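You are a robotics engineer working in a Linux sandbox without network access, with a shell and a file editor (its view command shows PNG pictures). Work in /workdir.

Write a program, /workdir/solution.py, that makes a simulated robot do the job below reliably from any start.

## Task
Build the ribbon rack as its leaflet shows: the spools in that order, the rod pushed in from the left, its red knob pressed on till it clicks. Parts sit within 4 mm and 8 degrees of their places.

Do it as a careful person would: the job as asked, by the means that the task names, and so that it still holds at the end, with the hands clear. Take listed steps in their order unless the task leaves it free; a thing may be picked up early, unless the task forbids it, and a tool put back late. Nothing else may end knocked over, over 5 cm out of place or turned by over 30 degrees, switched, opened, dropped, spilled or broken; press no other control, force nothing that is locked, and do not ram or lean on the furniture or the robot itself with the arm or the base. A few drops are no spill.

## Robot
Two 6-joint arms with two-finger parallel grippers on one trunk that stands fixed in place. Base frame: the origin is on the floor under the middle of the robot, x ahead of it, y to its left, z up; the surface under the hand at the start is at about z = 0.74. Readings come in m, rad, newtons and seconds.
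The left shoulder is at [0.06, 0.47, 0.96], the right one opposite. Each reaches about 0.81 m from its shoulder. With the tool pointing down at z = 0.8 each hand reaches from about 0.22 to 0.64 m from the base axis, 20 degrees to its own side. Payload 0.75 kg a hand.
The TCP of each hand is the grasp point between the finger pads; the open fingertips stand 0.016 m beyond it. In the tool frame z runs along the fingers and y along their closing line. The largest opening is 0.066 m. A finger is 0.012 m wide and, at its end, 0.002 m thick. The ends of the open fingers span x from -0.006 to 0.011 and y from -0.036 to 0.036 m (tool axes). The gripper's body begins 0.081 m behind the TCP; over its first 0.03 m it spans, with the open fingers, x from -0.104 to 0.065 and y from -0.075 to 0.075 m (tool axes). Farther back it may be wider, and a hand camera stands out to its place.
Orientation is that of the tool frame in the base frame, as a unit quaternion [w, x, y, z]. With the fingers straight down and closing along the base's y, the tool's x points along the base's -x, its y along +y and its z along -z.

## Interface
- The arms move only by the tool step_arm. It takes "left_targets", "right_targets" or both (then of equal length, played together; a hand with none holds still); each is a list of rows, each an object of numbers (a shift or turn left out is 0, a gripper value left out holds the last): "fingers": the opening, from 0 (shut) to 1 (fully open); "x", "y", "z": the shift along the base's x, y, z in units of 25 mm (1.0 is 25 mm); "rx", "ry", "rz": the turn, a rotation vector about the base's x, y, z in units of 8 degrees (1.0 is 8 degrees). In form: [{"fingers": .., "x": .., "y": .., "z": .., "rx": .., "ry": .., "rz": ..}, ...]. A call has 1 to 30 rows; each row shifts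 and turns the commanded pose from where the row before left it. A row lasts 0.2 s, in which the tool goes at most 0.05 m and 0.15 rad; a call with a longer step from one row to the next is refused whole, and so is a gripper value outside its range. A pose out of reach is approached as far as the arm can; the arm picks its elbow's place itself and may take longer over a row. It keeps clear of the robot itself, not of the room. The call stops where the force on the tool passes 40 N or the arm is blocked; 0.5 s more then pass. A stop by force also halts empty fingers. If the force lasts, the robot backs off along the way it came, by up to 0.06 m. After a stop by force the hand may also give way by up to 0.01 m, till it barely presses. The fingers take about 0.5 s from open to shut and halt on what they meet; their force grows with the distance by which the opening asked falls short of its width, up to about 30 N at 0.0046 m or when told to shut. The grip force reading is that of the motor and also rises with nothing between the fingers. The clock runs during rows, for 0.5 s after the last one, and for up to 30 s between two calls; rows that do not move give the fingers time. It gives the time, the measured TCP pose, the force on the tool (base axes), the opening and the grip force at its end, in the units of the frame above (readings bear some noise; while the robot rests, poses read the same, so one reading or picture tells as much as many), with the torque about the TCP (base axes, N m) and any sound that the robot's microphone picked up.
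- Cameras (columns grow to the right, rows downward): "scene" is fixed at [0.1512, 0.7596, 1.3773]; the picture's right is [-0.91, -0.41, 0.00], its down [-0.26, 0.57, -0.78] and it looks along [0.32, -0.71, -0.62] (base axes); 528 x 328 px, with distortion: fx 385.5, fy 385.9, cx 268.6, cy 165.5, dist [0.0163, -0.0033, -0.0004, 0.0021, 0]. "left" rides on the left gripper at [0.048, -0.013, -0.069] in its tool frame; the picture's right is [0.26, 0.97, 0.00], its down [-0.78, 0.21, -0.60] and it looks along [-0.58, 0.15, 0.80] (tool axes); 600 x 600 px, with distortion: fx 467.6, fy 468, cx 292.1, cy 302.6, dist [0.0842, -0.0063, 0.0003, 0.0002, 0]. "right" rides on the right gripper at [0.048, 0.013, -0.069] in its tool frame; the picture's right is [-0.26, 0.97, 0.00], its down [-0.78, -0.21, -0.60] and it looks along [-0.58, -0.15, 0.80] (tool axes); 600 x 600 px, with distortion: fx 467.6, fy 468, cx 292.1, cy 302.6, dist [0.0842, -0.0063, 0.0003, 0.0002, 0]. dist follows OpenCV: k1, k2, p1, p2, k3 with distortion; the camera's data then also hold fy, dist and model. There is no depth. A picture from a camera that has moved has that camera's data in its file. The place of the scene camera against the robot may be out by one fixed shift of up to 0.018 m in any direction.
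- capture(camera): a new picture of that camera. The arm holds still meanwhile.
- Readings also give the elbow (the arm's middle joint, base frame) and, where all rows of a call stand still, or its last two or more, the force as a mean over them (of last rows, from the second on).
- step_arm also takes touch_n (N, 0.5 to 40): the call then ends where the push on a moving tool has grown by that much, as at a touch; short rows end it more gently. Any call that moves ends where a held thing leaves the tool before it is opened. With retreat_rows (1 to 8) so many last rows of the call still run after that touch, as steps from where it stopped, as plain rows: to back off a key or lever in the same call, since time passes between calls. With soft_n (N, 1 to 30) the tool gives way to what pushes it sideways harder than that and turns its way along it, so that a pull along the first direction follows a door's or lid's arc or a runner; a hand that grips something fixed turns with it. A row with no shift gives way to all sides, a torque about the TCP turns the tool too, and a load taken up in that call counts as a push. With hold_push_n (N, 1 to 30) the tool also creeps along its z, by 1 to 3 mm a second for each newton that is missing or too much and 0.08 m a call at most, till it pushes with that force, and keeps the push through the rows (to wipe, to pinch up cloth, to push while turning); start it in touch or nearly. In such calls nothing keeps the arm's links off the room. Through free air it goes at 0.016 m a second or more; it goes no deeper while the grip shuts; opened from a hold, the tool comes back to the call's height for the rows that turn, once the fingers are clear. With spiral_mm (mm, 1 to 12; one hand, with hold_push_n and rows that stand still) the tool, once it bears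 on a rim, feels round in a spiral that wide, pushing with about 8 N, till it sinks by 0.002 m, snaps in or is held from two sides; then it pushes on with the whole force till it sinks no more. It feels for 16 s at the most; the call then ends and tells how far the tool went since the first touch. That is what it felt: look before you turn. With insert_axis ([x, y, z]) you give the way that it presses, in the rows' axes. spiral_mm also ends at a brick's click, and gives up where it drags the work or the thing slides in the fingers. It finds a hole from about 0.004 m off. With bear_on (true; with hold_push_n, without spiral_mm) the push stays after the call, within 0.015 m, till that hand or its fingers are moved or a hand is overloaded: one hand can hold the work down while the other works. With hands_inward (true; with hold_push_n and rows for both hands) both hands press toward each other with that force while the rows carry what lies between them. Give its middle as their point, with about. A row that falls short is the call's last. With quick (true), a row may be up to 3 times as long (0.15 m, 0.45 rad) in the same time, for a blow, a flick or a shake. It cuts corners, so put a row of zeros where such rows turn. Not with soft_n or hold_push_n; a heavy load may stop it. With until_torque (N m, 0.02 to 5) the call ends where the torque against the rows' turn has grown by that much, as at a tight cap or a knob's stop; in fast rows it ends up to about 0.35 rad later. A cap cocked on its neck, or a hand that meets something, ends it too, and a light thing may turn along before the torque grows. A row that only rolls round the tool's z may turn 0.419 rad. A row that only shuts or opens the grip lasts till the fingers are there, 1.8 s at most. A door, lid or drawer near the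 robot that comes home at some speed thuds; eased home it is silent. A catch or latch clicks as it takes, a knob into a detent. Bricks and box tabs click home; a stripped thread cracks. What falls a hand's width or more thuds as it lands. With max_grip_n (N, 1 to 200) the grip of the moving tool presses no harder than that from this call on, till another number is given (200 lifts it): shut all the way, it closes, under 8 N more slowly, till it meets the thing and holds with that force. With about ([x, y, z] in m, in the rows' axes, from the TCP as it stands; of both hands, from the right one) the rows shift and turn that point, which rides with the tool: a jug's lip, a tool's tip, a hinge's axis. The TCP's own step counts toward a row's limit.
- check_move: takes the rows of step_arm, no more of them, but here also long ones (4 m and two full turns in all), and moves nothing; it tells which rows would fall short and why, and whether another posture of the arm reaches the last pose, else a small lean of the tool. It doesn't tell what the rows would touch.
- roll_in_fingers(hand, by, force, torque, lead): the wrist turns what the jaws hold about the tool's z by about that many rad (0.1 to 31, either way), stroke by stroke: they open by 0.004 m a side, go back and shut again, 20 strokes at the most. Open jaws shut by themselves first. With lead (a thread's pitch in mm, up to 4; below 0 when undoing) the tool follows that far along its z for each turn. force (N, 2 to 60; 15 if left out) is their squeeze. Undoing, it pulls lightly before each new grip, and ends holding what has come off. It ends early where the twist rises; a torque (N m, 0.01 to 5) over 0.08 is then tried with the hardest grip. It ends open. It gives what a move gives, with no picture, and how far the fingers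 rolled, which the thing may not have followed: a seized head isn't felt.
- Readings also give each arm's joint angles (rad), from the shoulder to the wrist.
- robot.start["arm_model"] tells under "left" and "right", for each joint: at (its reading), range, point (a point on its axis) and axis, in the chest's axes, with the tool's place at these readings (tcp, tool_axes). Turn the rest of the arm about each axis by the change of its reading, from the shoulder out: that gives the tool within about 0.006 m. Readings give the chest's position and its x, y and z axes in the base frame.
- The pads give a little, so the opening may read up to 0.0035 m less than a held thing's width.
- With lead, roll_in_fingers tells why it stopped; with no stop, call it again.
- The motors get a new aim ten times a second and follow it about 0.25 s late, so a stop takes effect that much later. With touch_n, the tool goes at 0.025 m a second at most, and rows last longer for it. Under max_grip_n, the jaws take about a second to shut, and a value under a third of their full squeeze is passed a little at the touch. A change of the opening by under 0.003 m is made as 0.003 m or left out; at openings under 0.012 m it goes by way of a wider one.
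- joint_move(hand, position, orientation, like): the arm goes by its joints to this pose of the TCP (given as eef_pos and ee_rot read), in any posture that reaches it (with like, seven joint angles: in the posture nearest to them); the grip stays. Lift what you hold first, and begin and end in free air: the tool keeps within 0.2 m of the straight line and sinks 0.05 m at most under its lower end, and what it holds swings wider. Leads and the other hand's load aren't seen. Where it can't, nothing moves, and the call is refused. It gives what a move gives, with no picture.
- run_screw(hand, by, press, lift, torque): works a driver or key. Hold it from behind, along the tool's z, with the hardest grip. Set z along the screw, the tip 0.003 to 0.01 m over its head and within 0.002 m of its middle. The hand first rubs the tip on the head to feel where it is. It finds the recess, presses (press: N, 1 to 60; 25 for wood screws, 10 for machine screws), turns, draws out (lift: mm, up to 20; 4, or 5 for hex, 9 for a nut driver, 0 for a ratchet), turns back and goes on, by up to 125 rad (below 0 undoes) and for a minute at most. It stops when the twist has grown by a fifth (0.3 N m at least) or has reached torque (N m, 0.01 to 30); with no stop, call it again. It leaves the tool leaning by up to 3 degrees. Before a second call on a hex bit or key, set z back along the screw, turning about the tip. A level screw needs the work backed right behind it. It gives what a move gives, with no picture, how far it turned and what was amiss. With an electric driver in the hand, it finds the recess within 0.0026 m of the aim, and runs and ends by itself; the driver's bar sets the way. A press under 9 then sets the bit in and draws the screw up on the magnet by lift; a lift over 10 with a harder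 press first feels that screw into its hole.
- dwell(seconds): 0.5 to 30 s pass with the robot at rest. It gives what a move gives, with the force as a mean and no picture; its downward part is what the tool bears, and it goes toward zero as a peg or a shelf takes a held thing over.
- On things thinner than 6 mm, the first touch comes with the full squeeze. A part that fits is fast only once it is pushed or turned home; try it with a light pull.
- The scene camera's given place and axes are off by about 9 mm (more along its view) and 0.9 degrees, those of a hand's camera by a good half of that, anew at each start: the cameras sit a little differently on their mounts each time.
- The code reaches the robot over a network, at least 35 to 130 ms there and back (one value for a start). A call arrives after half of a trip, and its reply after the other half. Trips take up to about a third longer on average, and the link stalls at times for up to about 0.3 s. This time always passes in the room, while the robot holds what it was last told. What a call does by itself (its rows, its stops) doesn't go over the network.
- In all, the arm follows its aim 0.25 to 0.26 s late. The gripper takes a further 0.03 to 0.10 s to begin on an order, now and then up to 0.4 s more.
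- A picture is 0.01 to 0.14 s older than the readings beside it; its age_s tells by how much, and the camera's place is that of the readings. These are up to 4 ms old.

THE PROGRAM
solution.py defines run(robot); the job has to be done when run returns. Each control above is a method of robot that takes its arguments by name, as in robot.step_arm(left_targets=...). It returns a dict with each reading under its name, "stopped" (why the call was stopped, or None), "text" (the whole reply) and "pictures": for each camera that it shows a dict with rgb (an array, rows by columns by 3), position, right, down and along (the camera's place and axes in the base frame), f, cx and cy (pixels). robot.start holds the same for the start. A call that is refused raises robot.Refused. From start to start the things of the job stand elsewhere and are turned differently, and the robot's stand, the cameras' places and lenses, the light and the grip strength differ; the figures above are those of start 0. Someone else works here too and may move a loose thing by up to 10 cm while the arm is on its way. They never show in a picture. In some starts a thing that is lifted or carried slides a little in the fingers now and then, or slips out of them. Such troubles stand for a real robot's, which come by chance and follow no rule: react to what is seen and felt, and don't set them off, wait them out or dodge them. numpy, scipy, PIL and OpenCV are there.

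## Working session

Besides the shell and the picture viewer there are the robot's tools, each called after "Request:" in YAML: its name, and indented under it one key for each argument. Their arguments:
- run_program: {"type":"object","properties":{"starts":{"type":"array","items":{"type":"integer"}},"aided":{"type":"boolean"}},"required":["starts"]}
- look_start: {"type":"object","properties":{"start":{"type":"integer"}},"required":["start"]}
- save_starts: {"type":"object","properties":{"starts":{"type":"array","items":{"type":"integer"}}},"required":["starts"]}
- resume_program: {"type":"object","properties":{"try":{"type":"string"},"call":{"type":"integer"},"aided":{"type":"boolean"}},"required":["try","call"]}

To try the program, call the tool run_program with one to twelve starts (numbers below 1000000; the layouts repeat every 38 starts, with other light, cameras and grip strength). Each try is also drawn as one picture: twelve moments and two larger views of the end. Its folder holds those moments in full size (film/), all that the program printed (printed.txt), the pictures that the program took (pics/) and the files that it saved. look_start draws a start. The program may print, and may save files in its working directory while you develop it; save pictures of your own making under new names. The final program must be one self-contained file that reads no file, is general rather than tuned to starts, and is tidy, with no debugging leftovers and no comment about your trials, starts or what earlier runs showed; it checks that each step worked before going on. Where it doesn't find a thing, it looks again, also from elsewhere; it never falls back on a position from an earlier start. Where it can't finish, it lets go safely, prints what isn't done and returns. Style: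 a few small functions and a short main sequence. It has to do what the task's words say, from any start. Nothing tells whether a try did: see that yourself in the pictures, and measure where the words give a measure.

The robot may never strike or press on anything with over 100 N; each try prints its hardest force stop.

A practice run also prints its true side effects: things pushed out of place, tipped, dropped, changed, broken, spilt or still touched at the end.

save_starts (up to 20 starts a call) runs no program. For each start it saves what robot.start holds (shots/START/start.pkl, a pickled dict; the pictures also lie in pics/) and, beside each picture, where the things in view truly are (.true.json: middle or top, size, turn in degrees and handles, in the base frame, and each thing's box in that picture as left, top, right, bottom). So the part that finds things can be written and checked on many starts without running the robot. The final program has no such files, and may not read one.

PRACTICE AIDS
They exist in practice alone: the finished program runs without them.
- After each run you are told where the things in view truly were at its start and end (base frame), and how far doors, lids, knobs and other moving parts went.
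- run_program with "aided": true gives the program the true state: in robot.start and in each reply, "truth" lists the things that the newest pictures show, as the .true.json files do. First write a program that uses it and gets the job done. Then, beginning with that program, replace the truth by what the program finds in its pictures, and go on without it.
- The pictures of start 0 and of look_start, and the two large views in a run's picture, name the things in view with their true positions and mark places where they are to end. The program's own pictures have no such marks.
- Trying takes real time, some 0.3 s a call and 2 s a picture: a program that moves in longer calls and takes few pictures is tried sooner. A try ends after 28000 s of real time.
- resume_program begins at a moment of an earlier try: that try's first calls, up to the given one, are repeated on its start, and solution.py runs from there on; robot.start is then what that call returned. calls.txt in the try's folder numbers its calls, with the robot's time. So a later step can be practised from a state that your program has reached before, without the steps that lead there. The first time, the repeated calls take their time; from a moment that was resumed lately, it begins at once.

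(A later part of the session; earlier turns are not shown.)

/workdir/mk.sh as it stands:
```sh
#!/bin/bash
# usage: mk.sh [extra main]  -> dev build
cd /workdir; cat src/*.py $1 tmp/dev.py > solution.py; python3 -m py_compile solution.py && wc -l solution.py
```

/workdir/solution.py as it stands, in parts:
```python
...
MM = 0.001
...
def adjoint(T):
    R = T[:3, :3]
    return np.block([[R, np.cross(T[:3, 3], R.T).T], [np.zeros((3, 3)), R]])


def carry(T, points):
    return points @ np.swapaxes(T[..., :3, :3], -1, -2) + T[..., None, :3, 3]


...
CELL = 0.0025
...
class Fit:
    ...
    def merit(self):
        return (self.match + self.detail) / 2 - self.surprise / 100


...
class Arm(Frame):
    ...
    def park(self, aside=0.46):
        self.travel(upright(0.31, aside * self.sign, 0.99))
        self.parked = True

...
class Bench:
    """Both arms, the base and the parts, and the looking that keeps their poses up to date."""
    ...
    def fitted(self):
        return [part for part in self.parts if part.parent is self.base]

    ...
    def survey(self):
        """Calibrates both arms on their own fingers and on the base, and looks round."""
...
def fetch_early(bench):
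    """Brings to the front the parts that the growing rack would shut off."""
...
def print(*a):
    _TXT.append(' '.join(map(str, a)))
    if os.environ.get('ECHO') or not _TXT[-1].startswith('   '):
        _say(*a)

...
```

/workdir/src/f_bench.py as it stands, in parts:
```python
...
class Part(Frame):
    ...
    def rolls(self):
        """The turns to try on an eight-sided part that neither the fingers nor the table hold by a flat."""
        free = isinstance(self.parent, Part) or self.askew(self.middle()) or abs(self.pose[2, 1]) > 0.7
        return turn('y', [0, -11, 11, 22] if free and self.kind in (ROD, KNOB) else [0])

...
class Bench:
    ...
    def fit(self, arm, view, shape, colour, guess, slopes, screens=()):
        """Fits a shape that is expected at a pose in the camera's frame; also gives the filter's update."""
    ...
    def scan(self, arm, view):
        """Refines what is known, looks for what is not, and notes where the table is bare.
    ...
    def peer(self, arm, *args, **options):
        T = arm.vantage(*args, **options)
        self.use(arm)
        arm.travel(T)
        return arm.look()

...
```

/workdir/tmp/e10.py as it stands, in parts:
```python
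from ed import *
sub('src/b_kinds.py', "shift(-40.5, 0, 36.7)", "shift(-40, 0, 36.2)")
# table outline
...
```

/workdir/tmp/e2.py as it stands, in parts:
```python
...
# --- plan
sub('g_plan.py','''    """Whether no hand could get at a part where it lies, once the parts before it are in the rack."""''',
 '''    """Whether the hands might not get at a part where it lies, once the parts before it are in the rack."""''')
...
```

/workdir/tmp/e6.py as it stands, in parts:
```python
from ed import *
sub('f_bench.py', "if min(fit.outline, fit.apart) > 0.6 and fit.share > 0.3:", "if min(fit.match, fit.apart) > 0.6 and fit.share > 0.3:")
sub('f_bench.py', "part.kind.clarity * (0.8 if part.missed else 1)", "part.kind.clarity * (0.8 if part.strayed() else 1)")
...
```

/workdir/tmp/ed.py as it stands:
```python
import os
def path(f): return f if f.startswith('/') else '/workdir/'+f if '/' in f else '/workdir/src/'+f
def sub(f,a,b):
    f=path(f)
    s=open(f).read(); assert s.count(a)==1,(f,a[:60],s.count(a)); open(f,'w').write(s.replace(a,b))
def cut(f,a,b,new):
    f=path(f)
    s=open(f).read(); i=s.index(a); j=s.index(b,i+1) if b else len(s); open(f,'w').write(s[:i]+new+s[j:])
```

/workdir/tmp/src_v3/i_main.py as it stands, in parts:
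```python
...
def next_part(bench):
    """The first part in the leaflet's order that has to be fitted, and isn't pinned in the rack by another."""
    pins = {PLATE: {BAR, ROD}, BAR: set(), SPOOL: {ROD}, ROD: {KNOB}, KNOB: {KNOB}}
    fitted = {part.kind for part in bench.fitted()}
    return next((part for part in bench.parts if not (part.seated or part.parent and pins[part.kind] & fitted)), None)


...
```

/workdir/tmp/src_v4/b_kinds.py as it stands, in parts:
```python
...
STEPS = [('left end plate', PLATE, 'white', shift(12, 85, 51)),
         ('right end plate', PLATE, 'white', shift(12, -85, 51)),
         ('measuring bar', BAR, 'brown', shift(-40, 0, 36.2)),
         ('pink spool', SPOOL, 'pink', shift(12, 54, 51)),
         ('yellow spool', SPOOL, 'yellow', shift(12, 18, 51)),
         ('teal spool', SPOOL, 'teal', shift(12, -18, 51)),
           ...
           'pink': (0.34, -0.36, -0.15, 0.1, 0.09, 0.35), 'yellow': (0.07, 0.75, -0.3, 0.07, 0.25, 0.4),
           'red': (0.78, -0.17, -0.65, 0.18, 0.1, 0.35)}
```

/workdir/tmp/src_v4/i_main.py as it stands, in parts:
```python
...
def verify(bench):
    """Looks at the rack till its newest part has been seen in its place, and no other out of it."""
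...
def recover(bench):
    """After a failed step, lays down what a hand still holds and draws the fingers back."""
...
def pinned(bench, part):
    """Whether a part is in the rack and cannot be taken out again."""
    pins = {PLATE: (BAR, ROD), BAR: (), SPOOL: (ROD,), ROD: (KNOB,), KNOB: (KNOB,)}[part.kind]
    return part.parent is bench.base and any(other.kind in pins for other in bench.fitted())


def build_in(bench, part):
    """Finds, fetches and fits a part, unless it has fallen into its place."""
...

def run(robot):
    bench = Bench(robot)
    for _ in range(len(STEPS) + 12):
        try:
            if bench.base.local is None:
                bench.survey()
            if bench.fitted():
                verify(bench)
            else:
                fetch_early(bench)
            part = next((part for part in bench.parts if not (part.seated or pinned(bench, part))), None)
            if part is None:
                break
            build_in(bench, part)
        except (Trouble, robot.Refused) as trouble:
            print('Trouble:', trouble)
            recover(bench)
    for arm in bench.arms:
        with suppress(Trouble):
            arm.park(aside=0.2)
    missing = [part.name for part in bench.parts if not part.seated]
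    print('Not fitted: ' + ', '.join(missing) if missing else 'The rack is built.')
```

View /workdir/tmp/a.png

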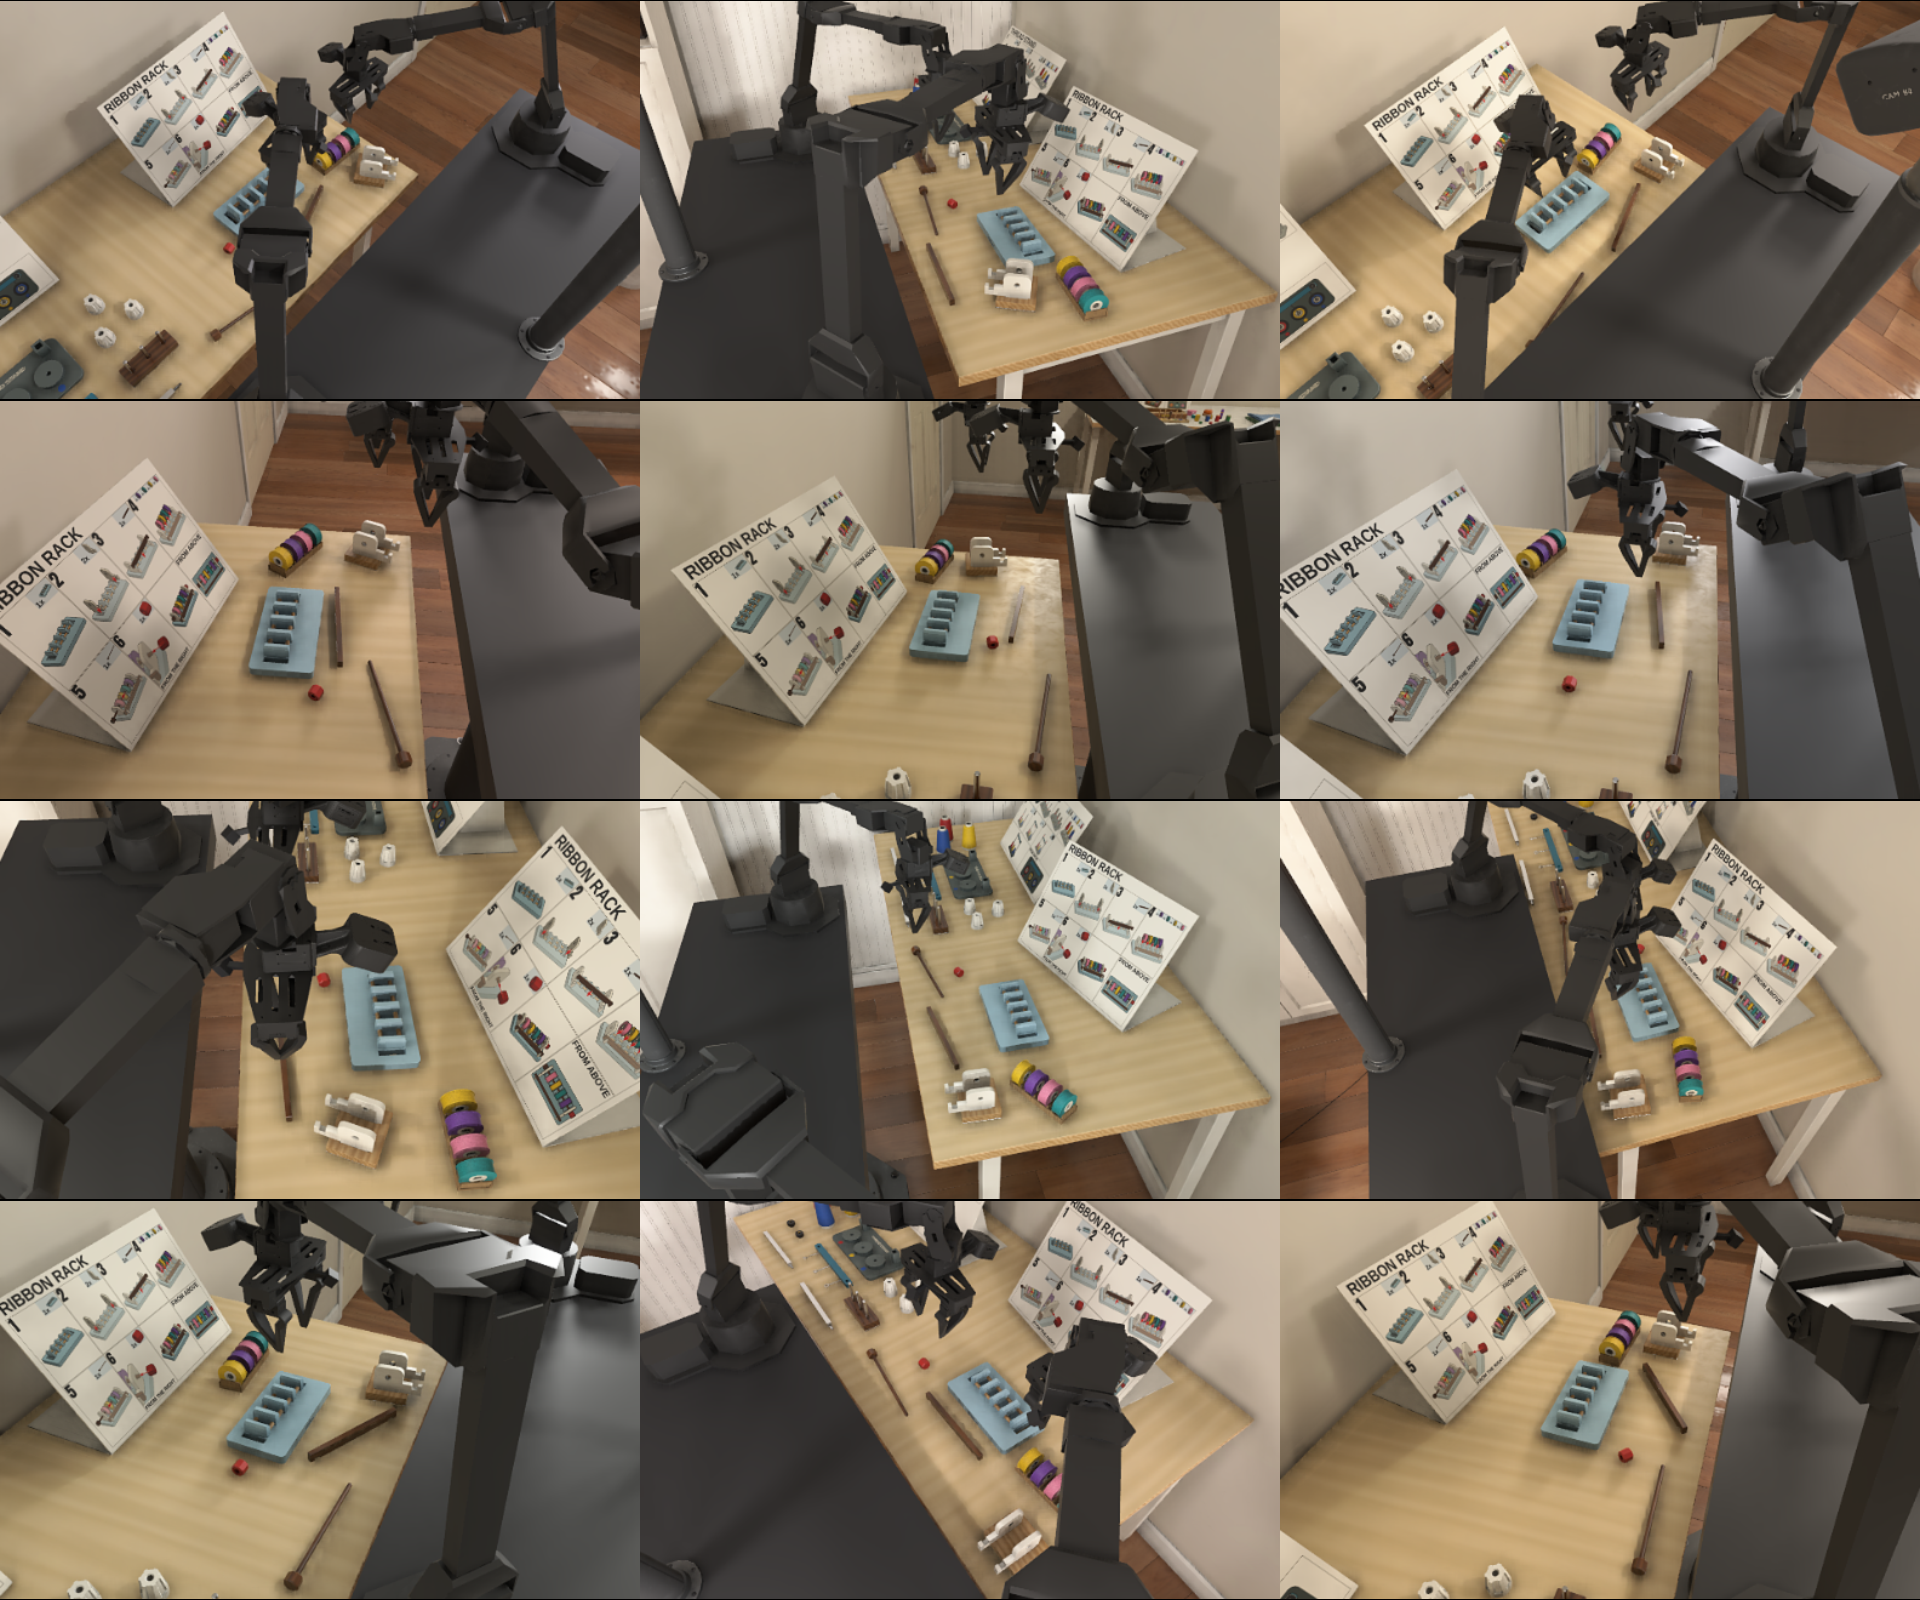

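```bash
cd /workdir/tmp; cat > e7.py <<'EOF'
from ed import *
s = open('/workdir/src/i_main.py').read()
i = s.index('def run(robot):')
s = s[:i] + '''def next_part(bench, early):
    """Looks over the work so far and gives the first part that is still to be fitted, if there is one."""
    if bench.base.local is None:
        bench.survey()
    if bench.fitted():
        verify(bench)
    elif early:
        fetch_early(bench)
    return next((part for part in bench.parts if not (part.seated or pinned(bench, part))), None)


def run(robot):
    bench, tried = Bench(robot), []
    for count in range(len(STEPS) + 12):
        try:
            part = next_part(bench, early=count < 4)
            if part is None or tried.count(part) == 6:
                break
            tried.append(part)
            build_in(bench, part)
        except (Trouble, robot.Refused) as trouble:
            print('Trouble:', trouble)
            recover(bench)
    for arm in bench.arms:
        with suppress(Trouble):
            arm.park(aside=0.2)
    missing = [part.name for part in bench.parts if not part.seated]
    print('Not seen in place: ' + ', '.join(missing) if missing else 'The rack is built.')
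'''
open('/workdir/src/i_main.py', 'w').write(s)
sub('b_kinds.py', "'red': (0.78, -0.17, -0.65, 0.18, 0.1, 0.35)}\n\n", "'red': (0.78, -0.17, -0.65, 0.18, 0.1, 0.35)}\n")
EOF
python3 e7.py
cat > /workdir/fin.sh <<'EOF'
#!/bin/bash
# tidy build, without the debug prints
cd /workdir; cat src/*.py | grep -v -E "^\s*print\('(   |on rim|rod caught|no click)" > solution.py; python3 -m py_compile solution.py && wc -l solution.py
EOF
chmod +x /workdir/fin.sh; cd /workdir; ./fin.sh; grep -n "print(" solution.py; awk 'length>120{print NR": "length": "$0}' solution.py; python3 -m pyflakes solution.py 2>&1 | head; python3 - <<'EOF'
import ast,re,collections
src=open('/workdir/solution.py').read(); t=ast.parse(src)
names=[n.name for n in ast.walk(t) if isinstance(n,(ast.FunctionDef,ast.ClassDef))]+[x.id for n in t.body if isinstance(n,ast.Assign) for tg in n.targets for x in ast.walk(tg) if isinstance(x,ast.Name)]
print([n for n in set(names) if len(re.findall(r'\b'+n+r'\b',src))<2])
attrs=collections.Counter(n.attr for n in ast.walk(t) if isinstance(n,ast.Attribute) and isinstance(n.ctx,ast.Load))
print({n.attr for n in ast.walk(t) if isinstance(n,ast.Attribute) and isinstance(n.ctx,ast.Store) and not attrs[n.attr]})
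print(sorted(((n.end_lineno-n.lineno+1,n.name) for n in ast.walk(t) if isinstance(n,ast.FunctionDef)),reverse=True)[:12])
EOF
```

```text
1568 solution.py
1506:        print(f'The {part.name} was not seen in its place.')
1562:            print('Trouble:', trouble)
1568:    print('Not seen in place: ' + ', '.join(missing) if missing else 'The rack is built.')
954: 121:         return max((self.fit(arm, view, part.kind.shape, part.colour, guess @ roll, adjoint(inv(roll)) @ slopes, screens)
1104: 121:             for offset, distance, heading in [((0, 0), 0.26, -70), ((-0.03, 0.22), 0.36, 0), ((-0.16, 0.08), 0.38, -75)]:
1124: 124:     return cv2.dilate(np.float32(image), cv2.getStructuringElement(cv2.MORPH_ELLIPSE, (2 * round(mm * MM / CELL) + 1,) * 2))
1141: 127:         for corners in sorted((carry(T, solid) for shape, T in things for solid in shape.solids), key=lambda c: c[:, 2].max()):
python3.13: No module named pyflakes
['run']
set()
[(33, 'candidates'), (31, '__init__'), (28, 'discover'), (26, '__init__'), (25, 'verify'), (25, 'plan'), (23, 'observe'), (20, 'press'), (20, '__init__'), (19, 'vantage'), (19, 'locate'), (19, 'feed')]
```

```bash
cd /workdir/tmp; cat > e8.py <<'EOF'
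from ed import *
sub('f_bench.py', """        return max((self.fit(arm, view, part.kind.shape, part.colour, guess @ roll, adjoint(inv(roll)) @ slopes, screens)
                    for roll in part.rolls()), key=lambda result: result[0].merit())
""", """        results = [self.fit(arm, view, part.kind.shape, part.colour, guess @ roll, adjoint(inv(roll)) @ slopes, screens)
                   for roll in part.rolls()]
        return max(results, key=lambda result: result[0].merit())
""")
sub('f_bench.py', """            for offset, distance, heading in [((0, 0), 0.26, -70), ((-0.03, 0.22), 0.36, 0), ((-0.16, 0.08), 0.38, -75)]:
                with suppress(Trouble):
                    point = middle + (offset[0], offset[1] * arm.sign, 0)
                    self.scan(arm, self.peer(arm, point, distance, heading * arm.sign))
""", """            for x, y, distance, heading in [(0, 0, 0.26, -70), (-0.03, 0.22, 0.36, 0), (-0.16, 0.08, 0.38, -75)]:
                with suppress(Trouble):
                    self.scan(arm, self.peer(arm, middle + (x, y * arm.sign, 0), distance, heading * arm.sign))
""")
sub('g_plan.py', """    return cv2.dilate(np.float32(image), cv2.getStructuringElement(cv2.MORPH_ELLIPSE, (2 * round(mm * MM / CELL) + 1,) * 2))
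""", """    size = 2 * round(mm * MM / CELL) + 1
    return cv2.dilate(np.float32(image), cv2.getStructuringElement(cv2.MORPH_ELLIPSE, (size, size)))
""")
sub('g_plan.py', """        for corners in sorted((carry(T, solid) for shape, T in things for solid in shape.solids), key=lambda c: c[:, 2].max()):
""", """        solids = [carry(T, solid) for shape, T in things for solid in shape.solids]
        for corners in sorted(solids, key=lambda corners: corners[:, 2].max()):
""")
EOF
python3 e8.py; cd ..; ./fin.sh; awk 'length>120{print NR": "length}' solution.py; cp solution.py tmp/final_v1.py
```

```text
1570 solution.py
```

Request:
run_program:
  starts: [2014,2015,2016,2018,2019,2020,2021,2023,2026,2027,2029,2030]

```text
start 2014: the program ran to its end; ended at 1022 s after 757 calls; force stops 0; side effects: none; picture: runs/029_start2014/film.png
truly, at the start (base frame, m): end plate middle [0.315, -0.157, 0.779], turned -60.0 degrees; end plate middle [0.339, -0.198, 0.779], turned -60.0 degrees; measuring bar middle [0.37, 0.05, 0.749], turned 111.0 degrees; ribbon spool middle [0.448, -0.168, 0.771], turned 177.0 degrees; ribbon spool middle [0.452, -0.096, 0.771], turned 177.0 degrees; ribbon spool middle [0.446, -0.204, 0.771], turned 177.0 degrees; ribbon spool middle [0.45, -0.132, 0.771], turned 177.0 degrees; ribbon rod middle [0.302, 0.311, 0.748], turned 82.0 degrees; rod knob middle [0.452, 0.24, 0.751], turned 175.0 degrees; ribbon rack base middle [0.493, 0.095, 0.762], turned -90.0 degrees; slotted holder middle [0.343, -0.168, 0.75], turned -60.0 degrees; card reel holder middle [0.449, -0.15, 0.751], turned -93.0 degrees
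truly, at the end (base frame, m): end plate middle [0.487, 0.009, 0.779], turned -90.0 degrees; end plate middle [0.487, 0.179, 0.779], turned -90.0 degrees; measuring bar middle [0.453, 0.094, 0.776], turned 90.0 degrees; ribbon spool middle [0.505, 0.148, 0.791], turned 0.0 degrees; ribbon spool middle [0.505, 0.112, 0.791], turned 0.0 degrees; ribbon spool middle [0.505, 0.076, 0.791], turned 0.0 degrees; ribbon spool middle [0.506, 0.04, 0.791], turned 0.0 degrees; ribbon rod middle [0.505, 0.098, 0.791], turned -180.0 degrees; rod knob middle [0.505, -0.007, 0.791], turned 180.0 degrees; slotted holder middle [0.34, -0.17, 0.75], turned -60.0 degrees; card reel holder middle [0.447, -0.16, 0.751], turned -94.0 degrees; ribbon rack base middle [0.493, 0.095, 0.762], turned -90.0 degrees; spool pin middle [0.385, 0.53, 0.781], turned 0.0 degrees; cone holder middle [0.495, 0.485, 0.76], turned 0.0 degrees; pin holder middle [0.385, 0.53, 0.751], turned -90.0 degrees; spool pin middle [0.385, 0.57, 0.781], turned 0.0 degrees
Trouble: no hand can get at the rod
The rack is built.

start 2015: the program ran to its end; ended at 821 s after 613 calls; force stops 0; side effects: none; picture: runs/029_start2015/film.png
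truly, at the start (base frame, m): end plate middle [0.345, -0.294, 0.779], turned -78.0 degrees; end plate middle [0.355, -0.341, 0.779], turned -78.0 degrees; measuring bar middle [0.341, -0.069, 0.749], turned 61.0 degrees; ribbon spool middle [0.485, -0.316, 0.771], turned -180.0 degrees; ribbon spool middle [0.485, -0.244, 0.771], turned -180.0 degrees; ribbon spool middle [0.486, -0.352, 0.771], turned -180.0 degrees; ribbon spool middle [0.485, -0.28, 0.771], turned -180.0 degrees; ribbon rod middle [0.303, 0.163, 0.748], turned 103.0 degrees; rod knob middle [0.496, 0.127, 0.751], turned 135.0 degrees; card reel holder middle [0.485, -0.298, 0.751], turned -90.0 degrees; slotted holder middle [0.368, -0.314, 0.75], turned -78.0 degrees; ribbon rack leaflet middle [0.695, -0.159, 0.873], turned -91.0 degrees; ribbon rack base middle [0.493, -0.055, 0.762], turned -90.0 degrees; spool pin middle [0.385, 0.34, 0.781], turned 0.0 degrees
truly, at the end (base frame, m): end plate middle [0.487, -0.14, 0.779], turned -90.0 degrees; end plate middle [0.488, 0.03, 0.779], turned -90.0 degrees; measuring bar middle [0.454, -0.055, 0.776], turned 90.0 degrees; ribbon spool middle [0.506, 0.0, 0.791], turned 0.0 degrees; ribbon spool middle [0.506, -0.036, 0.791], turned 0.0 degrees; ribbon spool middle [0.505, -0.072, 0.791], turned 0.0 degrees; ribbon spool middle [0.505, -0.108, 0.791], turned 0.0 degrees; ribbon rod middle [0.506, -0.052, 0.791], turned 0.0 degrees; rod knob middle [0.505, -0.157, 0.791], turned 0.0 degrees; slotted holder middle [0.365, -0.316, 0.75], turned -78.0 degrees; spool pin middle [0.385, 0.38, 0.781], turned 0.0 degrees; pin holder middle [0.385, 0.38, 0.751], turned -90.0 degrees; spool pin middle [0.385, 0.42, 0.781], turned 0.0 degrees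; card reel holder middle [0.484, -0.302, 0.751], turned -90.0 degrees; ribbon rack base middle [0.494, -0.055, 0.762], turned -90.0 degrees; square post middle [0.299, 0.475, 0.746], turned 89.0 degrees
The rack is built.

start 2016: the program ran to its end; ended at 2236 s after 1169 calls; force stops 0; side effects: none; picture: runs/029_start2016/film.png
truly, at the start (base frame, m): end plate middle [0.289, -0.129, 0.779], turned -77.0 degrees; end plate middle [0.299, -0.175, 0.779], turned -77.0 degrees; measuring bar middle [0.285, 0.011, 0.749], turned 122.0 degrees; ribbon spool middle [0.488, -0.135, 0.771], turned 179.0 degrees; ribbon spool middle [0.488, -0.063, 0.771], turned 179.0 degrees; ribbon spool middle [0.487, -0.171, 0.771], turned 179.0 degrees; ribbon spool middle [0.488, -0.099, 0.771], turned 179.0 degrees; ribbon rod middle [0.285, 0.347, 0.748], turned 96.0 degrees; rod knob middle [0.3, 0.196, 0.751], turned -169.0 degrees; slotted holder middle [0.312, -0.148, 0.75], turned -77.0 degrees; ribbon rack base middle [0.443, 0.095, 0.762], turned -90.0 degrees; card reel holder middle [0.488, -0.117, 0.751], turned -91.0 degrees; ribbon rack leaflet middle [0.671, 0.235, 0.873], turned -104.0 degrees
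truly, at the end (base frame, m): end plate middle [0.39, 0.16, 0.76], turned 177.0 degrees; end plate middle [0.381, -0.019, 0.76], turned -179.0 degrees; measuring bar middle [0.389, 0.08, 0.772], turned 91.0 degrees; ribbon spool middle [0.475, 0.144, 0.791], turned -3.0 degrees; ribbon spool middle [0.474, 0.109, 0.791], turned -179.0 degrees; ribbon spool middle [0.472, 0.073, 0.791], turned -3.0 degrees; ribbon spool middle [0.471, 0.037, 0.791], turned -3.0 degrees; ribbon rod middle [0.473, 0.092, 0.789], turned -2.0 degrees; rod knob middle [0.3, 0.196, 0.751], turned -169.0 degrees; slotted holder middle [0.312, -0.15, 0.75], turned -78.0 degrees; ribbon rack base middle [0.461, 0.091, 0.762], turned -93.0 degrees; card reel holder middle [0.488, -0.122, 0.751], turned -91.0 degrees; spool pin middle [0.335, 0.49, 0.781], turned 0.0 degrees; ribbon rack leaflet middle [0.671, 0.235, 0.873], turned -104.0 degrees; cone holder middle [0.445, 0.485, 0.76], turned 0.0 degrees; spool pin middle [0.335, 0.53, 0.781], turned 0.0 degrees
Trouble: the rod catches on its way
The measuring bar was not seen in its place.
Trouble: the base was not found
The left end plate was not seen in its place.
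The right end plate was not seen in its place.
The measuring bar was not seen in its place.
Trouble: no hand can get at the measuring bar
Trouble: the base was not found
The left end plate was not seen in its place.
The right end plate was not seen in its place.
The measuring bar was not seen in its place.
The left end plate was not seen in its place.
The right end plate was not seen in its place.
Trouble: the base was not found
Trouble: the base was not found
The left end plate was not seen in its place.
The right end plate was not seen in its place.
The measuring bar was not seen in its place.
Trouble: no hand can get at the measuring bar
Trouble: the base was not found
The left end plate was not seen in its place.
The right end plate was not seen in its place.
The measuring bar was not seen in its place.
Trouble: the base was not found
Trouble: the base was not found
Not seen in place: left end plate, right end plate, measuring bar, knob

start 2018: the program ran to its end; ended at 810 s after 607 calls; force stops 0; side effects: none; picture: runs/029_start2018/film.png
truly, at the start (base frame, m): end plate middle [0.36, -0.213, 0.779], turned -92.0 degrees; end plate middle [0.358, -0.261, 0.779], turned -92.0 degrees; measuring bar middle [0.313, -0.019, 0.749], turned -114.0 degrees; ribbon spool middle [0.493, -0.257, 0.771], turned -170.0 degrees; ribbon spool middle [0.48, -0.186, 0.771], turned -170.0 degrees; ribbon spool middle [0.499, -0.292, 0.771], turned -170.0 degrees; ribbon spool middle [0.487, -0.221, 0.771], turned -170.0 degrees; ribbon rod middle [0.281, 0.213, 0.748], turned 76.0 degrees; rod knob middle [0.401, 0.202, 0.751], turned 170.0 degrees; slotted holder middle [0.378, -0.237, 0.75], turned -92.0 degrees; card reel holder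 middle [0.49, -0.239, 0.751], turned -80.0 degrees; ribbon rack base middle [0.443, -0.005, 0.762], turned -90.0 degrees; spool pin middle [0.335, 0.39, 0.781], turned 0.0 degrees
truly, at the end (base frame, m): end plate middle [0.438, 0.08, 0.779], turned -90.0 degrees; end plate middle [0.437, -0.09, 0.779], turned -90.0 degrees; measuring bar middle [0.404, -0.005, 0.776], turned -90.0 degrees; ribbon spool middle [0.456, 0.049, 0.791], turned 0.0 degrees; ribbon spool middle [0.456, 0.013, 0.791], turned 0.0 degrees; ribbon spool middle [0.456, -0.023, 0.791], turned 0.0 degrees; ribbon spool middle [0.455, -0.058, 0.791], turned 0.0 degrees; ribbon rod middle [0.456, -0.002, 0.791], turned 0.0 degrees; rod knob middle [0.455, -0.107, 0.791], turned 0.0 degrees; slotted holder middle [0.377, -0.239, 0.75], turned -93.0 degrees; spool pin middle [0.335, 0.39, 0.781], turned 0.0 degrees; card reel holder middle [0.489, -0.24, 0.751], turned -80.0 degrees; cone holder middle [0.445, 0.385, 0.76], turned 0.0 degrees; pin holder middle [0.335, 0.43, 0.751], turned -90.0 degrees; ribbon rack base middle [0.444, -0.005, 0.762], turned -90.0 degrees; cone holder middle [0.52, 0.435, 0.76], turned 0.0 degrees
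The rack is built.

start 2019: the program ran to its end; ended at 979 s after 676 calls; force stops 0; side effects: none; picture: runs/029_start2019/film.png
truly, at the start (base frame, m): end plate middle [0.256, -0.166, 0.779], turned -91.0 degrees; end plate middle [0.255, -0.214, 0.779], turned -91.0 degrees; measuring bar middle [0.286, 0.012, 0.749], turned 49.0 degrees; ribbon spool middle [0.464, -0.188, 0.771], turned -155.0 degrees; ribbon spool middle [0.434, -0.122, 0.771], turned -155.0 degrees; ribbon spool middle [0.479, -0.22, 0.771], turned -155.0 degrees; ribbon spool middle [0.449, -0.155, 0.771], turned -155.0 degrees; ribbon rod middle [0.264, 0.262, 0.748], turned 101.0 degrees; ribbon rack base middle [0.443, 0.045, 0.762], turned -90.0 degrees; card reel holder middle [0.456, -0.171, 0.751], turned -65.0 degrees; slotted holder middle [0.274, -0.19, 0.75], turned -91.0 degrees; ribbon rack leaflet middle [0.655, 0.101, 0.873], turned -90.0 degrees; spool pin middle [0.335, 0.44, 0.781], turned 0.0 degrees; cone holder middle [0.445, 0.435, 0.76], turned 0.0 degrees; spool pin middle [0.335, 0.48, 0.781], turned 0.0 degrees; pin holder middle [0.335, 0.48, 0.751], turned -90.0 degrees
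truly, at the end (base frame, m): end plate middle [0.438, -0.04, 0.779], turned -90.0 degrees; end plate middle [0.438, 0.13, 0.779], turned -90.0 degrees; measuring bar middle [0.405, 0.045, 0.776], turned 90.0 degrees; ribbon spool middle [0.456, 0.098, 0.791], turned 0.0 degrees; ribbon spool middle [0.456, 0.062, 0.791], turned 0.0 degrees; ribbon spool middle [0.456, 0.027, 0.791], turned 0.0 degrees; ribbon spool middle [0.456, -0.009, 0.791], turned 0.0 degrees; ribbon rod middle [0.456, 0.048, 0.791], turned 0.0 degrees; slotted holder middle [0.273, -0.195, 0.75], turned -91.0 degrees; card reel holder middle [0.457, -0.173, 0.751], turned -65.0 degrees; ribbon rack base middle [0.444, 0.045, 0.762], turned -90.0 degrees; spool pin middle [0.335, 0.44, 0.781], turned 0.0 degrees; spool pin middle [0.335, 0.48, 0.781], turned 0.0 degrees; cone holder middle [0.445, 0.435, 0.76], turned 0.0 degrees; pin holder middle [0.335, 0.48, 0.751], turned -90.0 degrees; spool pin middle [0.335, 0.52, 0.781], turned 0.0 degrees
The rack is built.

start 2020: the program ran to its end; ended at 789 s after 571 calls; force stops 0; side effects: none; picture: runs/029_start2020/film.png
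truly, at the start (base frame, m): end plate middle [0.295, -0.3, 0.779], turned -98.0 degrees; end plate middle [0.288, -0.348, 0.779], turned -98.0 degrees; measuring bar middle [0.301, -0.117, 0.749], turned -71.0 degrees; ribbon spool middle [0.449, -0.288, 0.771], turned -166.0 degrees; ribbon spool middle [0.431, -0.218, 0.771], turned -166.0 degrees; ribbon spool middle [0.457, -0.323, 0.771], turned -166.0 degrees; ribbon spool middle [0.44, -0.253, 0.771], turned -166.0 degrees; ribbon rod middle [0.273, 0.161, 0.748], turned 99.0 degrees; rod knob middle [0.34, 0.07, 0.751], turned 123.0 degrees; slotted holder middle [0.31, -0.327, 0.75], turned -98.0 degrees; card reel holder middle [0.444, -0.271, 0.751], turned -76.0 degrees; ribbon rack base middle [0.443, -0.055, 0.762], turned -90.0 degrees; spool pin middle [0.335, 0.34, 0.781], turned 0.0 degrees; spool pin middle [0.335, 0.38, 0.781], turned 0.0 degrees
truly, at the end (base frame, m): end plate middle [0.437, 0.03, 0.779], turned -90.0 degrees; end plate middle [0.437, -0.14, 0.779], turned -90.0 degrees; measuring bar middle [0.403, -0.055, 0.776], turned -90.0 degrees; ribbon spool middle [0.455, -0.002, 0.791], turned 0.0 degrees; ribbon spool middle [0.455, -0.036, 0.791], turned 180.0 degrees; ribbon spool middle [0.455, -0.072, 0.791], turned 0.0 degrees; ribbon spool middle [0.455, -0.109, 0.791], turned 0.0 degrees; ribbon rod middle [0.455, -0.052, 0.791], turned 180.0 degrees; rod knob middle [0.455, -0.157, 0.791], turned 180.0 degrees; slotted holder middle [0.308, -0.328, 0.75], turned -99.0 degrees; spool pin middle [0.335, 0.38, 0.781], turned 0.0 degrees; card reel holder middle [0.443, -0.274, 0.751], turned -76.0 degrees; pin holder middle [0.335, 0.38, 0.751], turned -90.0 degrees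; spool pin middle [0.335, 0.42, 0.781], turned 0.0 degrees; ribbon rack base middle [0.443, -0.055, 0.762], turned -90.0 degrees; square post middle [0.249, 0.475, 0.746], turned 89.0 degrees
The rack is built.

start 2021: the program ran to its end; ended at 833 s after 641 calls; force stops 0; side effects: none; picture: runs/029_start2021/film.png
truly, at the start (base frame, m): end plate middle [0.329, -0.205, 0.779], turned -86.0 degrees; end plate middle [0.332, -0.253, 0.779], turned -86.0 degrees; measuring bar middle [0.616, -0.161, 0.749], turned -99.0 degrees; ribbon spool middle [0.488, -0.293, 0.771], turned 155.0 degrees; ribbon spool middle [0.518, -0.227, 0.771], turned 155.0 degrees; ribbon spool middle [0.472, -0.325, 0.771], turned 155.0 degrees; ribbon spool middle [0.503, -0.26, 0.771], turned 155.0 degrees; ribbon rod middle [0.417, 0.208, 0.748], turned 127.0 degrees; rod knob middle [0.324, 0.002, 0.751], turned 171.0 degrees; ribbon rack base middle [0.493, -0.055, 0.762], turned -90.0 degrees; card reel holder middle [0.495, -0.276, 0.751], turned -115.0 degrees; slotted holder middle [0.349, -0.228, 0.75], turned -86.0 degrees; ribbon rack leaflet middle [0.77, -0.085, 0.873], turned -86.0 degrees
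truly, at the end (base frame, m): end plate middle [0.487, -0.14, 0.779], turned -90.0 degrees; end plate middle [0.488, 0.03, 0.779], turned -90.0 degrees; measuring bar middle [0.454, -0.055, 0.776], turned -90.0 degrees; ribbon spool middle [0.507, -0.001, 0.791], turned 0.0 degrees; ribbon spool middle [0.507, -0.036, 0.791], turned 0.0 degrees; ribbon spool middle [0.506, -0.073, 0.791], turned 0.0 degrees; ribbon spool middle [0.506, -0.108, 0.791], turned 0.0 degrees; ribbon rod middle [0.506, -0.052, 0.791], turned 0.0 degrees; rod knob middle [0.506, -0.157, 0.791], turned 0.0 degrees; slotted holder middle [0.347, -0.229, 0.75], turned -87.0 degrees; card reel holder middle [0.489, -0.284, 0.751], turned -116.0 degrees; ribbon rack base middle [0.494, -0.055, 0.762], turned -90.0 degrees; cone holder middle [0.49, 0.415, 0.76], turned 0.0 degrees; cone holder middle [0.57, 0.385, 0.76], turned 0.0 degrees
The rack is built.

start 2023: the program ran to its end; ended at 891 s after 644 calls; force stops 0; side effects: none; picture: runs/029_start2023/film.png
truly, at the start (base frame, m): end plate middle [0.411, -0.074, 0.779], turned -126.0 degrees; end plate middle [0.382, -0.113, 0.779], turned -126.0 degrees; measuring bar middle [0.297, 0.188, 0.749], turned -86.0 degrees; ribbon spool middle [0.542, -0.122, 0.771], turned 167.0 degrees; ribbon spool middle [0.558, -0.051, 0.771], turned 167.0 degrees; ribbon spool middle [0.534, -0.157, 0.771], turned 167.0 degrees; ribbon spool middle [0.55, -0.087, 0.771], turned 167.0 degrees; ribbon rod middle [0.348, 0.326, 0.748], turned 90.0 degrees; rod knob middle [0.383, 0.156, 0.751], turned 152.0 degrees; ribbon rack base middle [0.493, 0.145, 0.762], turned -90.0 degrees; slotted holder middle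 [0.411, -0.104, 0.75], turned -126.0 degrees; card reel holder middle [0.546, -0.104, 0.751], turned -103.0 degrees; cone holder middle [0.495, 0.535, 0.76], turned 0.0 degrees; ribbon rack leaflet middle [0.75, 0.236, 0.873], turned -102.0 degrees
truly, at the end (base frame, m): end plate middle [0.488, 0.23, 0.779], turned -91.0 degrees; end plate middle [0.486, 0.06, 0.779], turned -91.0 degrees; measuring bar middle [0.453, 0.145, 0.776], turned -91.0 degrees; ribbon spool middle [0.506, 0.199, 0.791], turned 179.0 degrees; ribbon spool middle [0.505, 0.162, 0.791], turned 179.0 degrees; ribbon spool middle [0.505, 0.126, 0.791], turned 179.0 degrees; ribbon spool middle [0.505, 0.091, 0.791], turned -1.0 degrees; ribbon rod middle [0.505, 0.148, 0.791], turned -1.0 degrees; rod knob middle [0.504, 0.043, 0.791], turned 0.0 degrees; slotted holder middle [0.411, -0.103, 0.75], turned -126.0 degrees; ribbon rack base middle [0.493, 0.145, 0.762], turned -91.0 degrees; card reel holder middle [0.545, -0.105, 0.751], turned -104.0 degrees; cone holder middle [0.495, 0.535, 0.76], turned 0.0 degrees
The rack is built.

start 2026: the program ran to its end; ended at 1030 s after 762 calls; force stops 0; side effects: none; picture: runs/029_start2026/film.png
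truly, at the start (base frame, m): end plate middle [0.309, -0.103, 0.779], turned -87.0 degrees; end plate middle [0.312, -0.151, 0.779], turned -87.0 degrees; measuring bar middle [0.299, 0.072, 0.749], turned -86.0 degrees; ribbon spool middle [0.487, -0.16, 0.771], turned 170.0 degrees; ribbon spool middle [0.499, -0.089, 0.771], turned 170.0 degrees; ribbon spool middle [0.48, -0.195, 0.771], turned 170.0 degrees; ribbon spool middle [0.493, -0.124, 0.771], turned 170.0 degrees; ribbon rod middle [0.312, 0.31, 0.748], turned 102.0 degrees; rod knob middle [0.509, 0.271, 0.751], turned 171.0 degrees; slotted holder middle [0.329, -0.126, 0.75], turned -87.0 degrees; ribbon rack base middle [0.493, 0.095, 0.762], turned -90.0 degrees; card reel holder middle [0.49, -0.142, 0.751], turned -100.0 degrees; spool pin middle [0.385, 0.49, 0.781], turned 0.0 degrees
truly, at the end (base frame, m): end plate middle [0.487, 0.178, 0.779], turned -90.0 degrees; end plate middle [0.488, 0.009, 0.779], turned -90.0 degrees; measuring bar middle [0.454, 0.093, 0.776], turned -90.0 degrees; ribbon spool middle [0.505, 0.147, 0.791], turned -180.0 degrees; ribbon spool middle [0.506, 0.111, 0.791], turned 0.0 degrees; ribbon spool middle [0.506, 0.075, 0.791], turned 0.0 degrees; ribbon spool middle [0.506, 0.039, 0.791], turned 0.0 degrees; ribbon rod middle [0.506, 0.097, 0.791], turned -180.0 degrees; rod knob middle [0.506, -0.008, 0.791], turned 180.0 degrees; slotted holder middle [0.328, -0.13, 0.75], turned -87.0 degrees; card reel holder middle [0.487, -0.148, 0.751], turned -100.0 degrees; ribbon rack base middle [0.493, 0.094, 0.762], turned -90.0 degrees; spool pin middle [0.385, 0.49, 0.781], turned 0.0 degrees; cone holder middle [0.495, 0.485, 0.76], turned 0.0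 degrees; pin holder middle [0.385, 0.53, 0.751], turned -90.0 degrees
The rack is built.

start 2027: the program ran to its end; ended at 821 s after 609 calls; force stops 0; side effects: none; picture: runs/029_start2027/film.png
truly, at the start (base frame, m): end plate middle [0.255, -0.267, 0.779], turned -99.0 degrees; end plate middle [0.247, -0.314, 0.779], turned -99.0 degrees; measuring bar middle [0.369, -0.381, 0.749], turned 178.0 degrees; ribbon spool middle [0.519, -0.293, 0.771], turned 164.0 degrees; ribbon spool middle [0.539, -0.224, 0.771], turned 164.0 degrees; ribbon spool middle [0.509, -0.328, 0.771], turned 164.0 degrees; ribbon spool middle [0.529, -0.259, 0.771], turned 164.0 degrees; ribbon rod middle [0.265, 0.035, 0.748], turned 112.0 degrees; rod knob middle [0.361, 0.085, 0.751], turned 128.0 degrees; ribbon rack base middle [0.443, -0.055, 0.762], turned -90.0 degrees; slotted holder middle [0.269, -0.293, 0.75], turned -99.0 degrees; spool pin middle [0.335, 0.34, 0.781], turned 0.0 degrees; cone holder middle [0.445, 0.335, 0.76], turned 0.0 degrees; spool pin middle [0.335, 0.38, 0.781], turned 0.0 degrees; card reel holder middle [0.524, -0.276, 0.751], turned -106.0 degrees; pin holder middle [0.335, 0.38, 0.751], turned -90.0 degrees
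truly, at the end (base frame, m): end plate middle [0.438, 0.03, 0.779], turned -90.0 degrees; end plate middle [0.437, -0.14, 0.779], turned -90.0 degrees; measuring bar middle [0.404, -0.055, 0.776], turned 90.0 degrees; ribbon spool middle [0.456, 0.0, 0.791], turned 0.0 degrees; ribbon spool middle [0.456, -0.037, 0.791], turned 0.0 degrees; ribbon spool middle [0.455, -0.072, 0.791], turned 0.0 degrees; ribbon spool middle [0.455, -0.109, 0.791], turned 0.0 degrees; ribbon rod middle [0.456, -0.051, 0.791], turned 0.0 degrees; rod knob middle [0.455, -0.156, 0.791], turned 0.0 degrees; spool pin middle [0.335, 0.34, 0.781], turned 0.0 degrees; slotted holder middle [0.267, -0.296, 0.75], turned -99.0 degrees; spool pin middle [0.335, 0.38, 0.781], turned 0.0 degrees; cone holder middle [0.445, 0.335, 0.76], turned 0.0 degrees; pin holder middle [0.335, 0.38, 0.751], turned -90.0 degrees; spool pin middle [0.335, 0.42, 0.781], turned 0.0 degrees; ribbon rack base middle [0.444, -0.055, 0.762], turned -90.0 degrees
The rack is built.

start 2029: the program ran to its end; ended at 1199 s after 790 calls; force stops 0; side effects: none; picture: runs/029_start2029/film.png
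truly, at the start (base frame, m): end plate middle [0.323, -0.099, 0.779], turned -71.0 degrees; end plate middle [0.339, -0.145, 0.779], turned -71.0 degrees; measuring bar middle [0.29, 0.07, 0.749], turned -114.0 degrees; ribbon spool middle [0.489, -0.078, 0.771], turned 173.0 degrees; ribbon spool middle [0.498, -0.007, 0.771], turned 173.0 degrees; ribbon spool middle [0.485, -0.114, 0.771], turned 173.0 degrees; ribbon spool middle [0.493, -0.042, 0.771], turned 173.0 degrees; ribbon rod middle [0.276, 0.348, 0.748], turned 89.0 degrees; rod knob middle [0.441, 0.301, 0.751], turned 173.0 degrees; slotted holder middle [0.349, -0.116, 0.75], turned -71.0 degrees; card reel holder middle [0.491, -0.06, 0.751], turned -97.0 degrees; ribbon rack base middle [0.443, 0.145, 0.762], turned -90.0 degrees; spool pin middle [0.335, 0.54, 0.781], turned 0.0 degrees; ribbon rack leaflet middle [0.667, 0.048, 0.873], turned -93.0 degrees; cone holder middle [0.445, 0.535, 0.76], turned 0.0 degrees; spool pin middle [0.335, 0.58, 0.781], turned 0.0 degrees
truly, at the end (base frame, m): end plate middle [0.437, 0.058, 0.779], turned -91.0 degrees; end plate middle [0.439, 0.229, 0.779], turned -91.0 degrees; measuring bar middle [0.405, 0.144, 0.776], turned -91.0 degrees; ribbon spool middle [0.457, 0.196, 0.791], turned 179.0 degrees; ribbon spool middle [0.457, 0.161, 0.791], turned 179.0 degrees; ribbon spool middle [0.456, 0.124, 0.791], turned -1.0 degrees; ribbon spool middle [0.455, 0.09, 0.791], turned 179.0 degrees; ribbon rod middle [0.26, -0.136, 0.747], turned 76.0 degrees; rod knob middle [0.441, 0.301, 0.751], turned 173.0 degrees; slotted holder middle [0.349, -0.119, 0.75], turned -71.0 degrees; ribbon rack base middle [0.444, 0.143, 0.762], turned -91.0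 degrees; card reel holder middle [0.491, -0.062, 0.751], turned -97.0 degrees; spool pin middle [0.335, 0.54, 0.781], turned 0.0 degrees; ribbon rack leaflet middle [0.667, 0.048, 0.873], turned -93.0 degrees; cone holder middle [0.445, 0.535, 0.76], turned 0.0 degrees; spool pin middle [0.335, 0.58, 0.781], turned 0.0 degrees
Trouble: the rod catches on its way
Trouble: no hand can get at the rod
Trouble: no hand can get at the rod
Trouble: no hand can get at the rod
Trouble: the rod catches on its way
Trouble: the rod catches on its way
Not seen in place: rod, knob

start 2030: the program ran to its end; ended at 856 s after 629 calls; force stops 0; side effects: none; picture: runs/029_start2030/film.png
truly, at the start (base frame, m): end plate middle [0.278, -0.254, 0.779], turned -55.0 degrees; end plate middle [0.306, -0.293, 0.779], turned -55.0 degrees; measuring bar middle [0.246, -0.015, 0.749], turned -56.0 degrees; ribbon spool middle [0.524, -0.223, 0.771], turned 163.0 degrees; ribbon spool middle [0.546, -0.154, 0.771], turned 163.0 degrees; ribbon spool middle [0.513, -0.257, 0.771], turned 163.0 degrees; ribbon spool middle [0.535, -0.188, 0.771], turned 163.0 degrees; ribbon rod middle [0.259, 0.2, 0.748], turned 92.0 degrees; rod knob middle [0.356, 0.192, 0.751], turned 170.0 degrees; ribbon rack base middle [0.393, -0.005, 0.762], turned -90.0 degrees; slotted holder middle [0.307, -0.263, 0.75], turned -55.0 degrees; card reel holder middle [0.529, -0.206, 0.751], turned -107.0 degrees; ribbon rack leaflet middle [0.624, 0.135, 0.873], turned -72.0 degrees; cone holder middle [0.395, 0.385, 0.76], turned 0.0 degrees; pin holder middle [0.285, 0.43, 0.751], turned -90.0 degrees
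truly, at the end (base frame, m): end plate middle [0.387, 0.08, 0.779], turned -89.0 degrees; end plate middle [0.389, -0.09, 0.779], turned -89.0 degrees; measuring bar middle [0.354, -0.005, 0.776], turned -89.0 degrees; ribbon spool middle [0.405, 0.051, 0.791], turned 1.0 degrees; ribbon spool middle [0.406, 0.014, 0.791], turned 1.0 degrees; ribbon spool middle [0.406, -0.022, 0.791], turned 1.0 degrees; ribbon spool middle [0.407, -0.058, 0.791], turned 1.0 degrees; ribbon rod middle [0.406, -0.001, 0.791], turned 1.0 degrees; rod knob middle [0.408, -0.106, 0.791], turned 1.0 degrees; slotted holder middle [0.305, -0.265, 0.75], turned -55.0 degrees; spool pin middle [0.285, 0.39, 0.781], turned 0.0 degrees; spool pin middle [0.285, 0.43, 0.781], turned 0.0 degrees; ribbon rack base middle [0.394, -0.004, 0.762], turned -89.0 degrees; card reel holder middle [0.526, -0.211, 0.751], turned -107.0 degrees; pin holder middle [0.285, 0.43, 0.751], turned -90.0 degrees; ribbon rack leaflet middle [0.624, 0.135, 0.873], turned -72.0 degrees
The rack is built.
```

```bash
cd /workdir; ./mk.sh; ls runs/029_start2029 | head; ls runs/029_start2029/pics | wc -l; sed -n 520,530p runs/029_start2029/calls.txt | cut -c1-200
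```

```text
1779 solution.py
calls.txt
film
film.png
pics
printed.txt
solution.py
382
520 758.3 s step_arm
521 759.1 s step_arm
522 760.0 s step_arm
523 760.8 s step_arm
524 761.6 s step_arm
525 762.7 s step_arm
526 764.7 s step_arm
527 769.0 s step_arm
528 775.2 s step_arm
529 775.3 s capture
530 776.4 s capture
```

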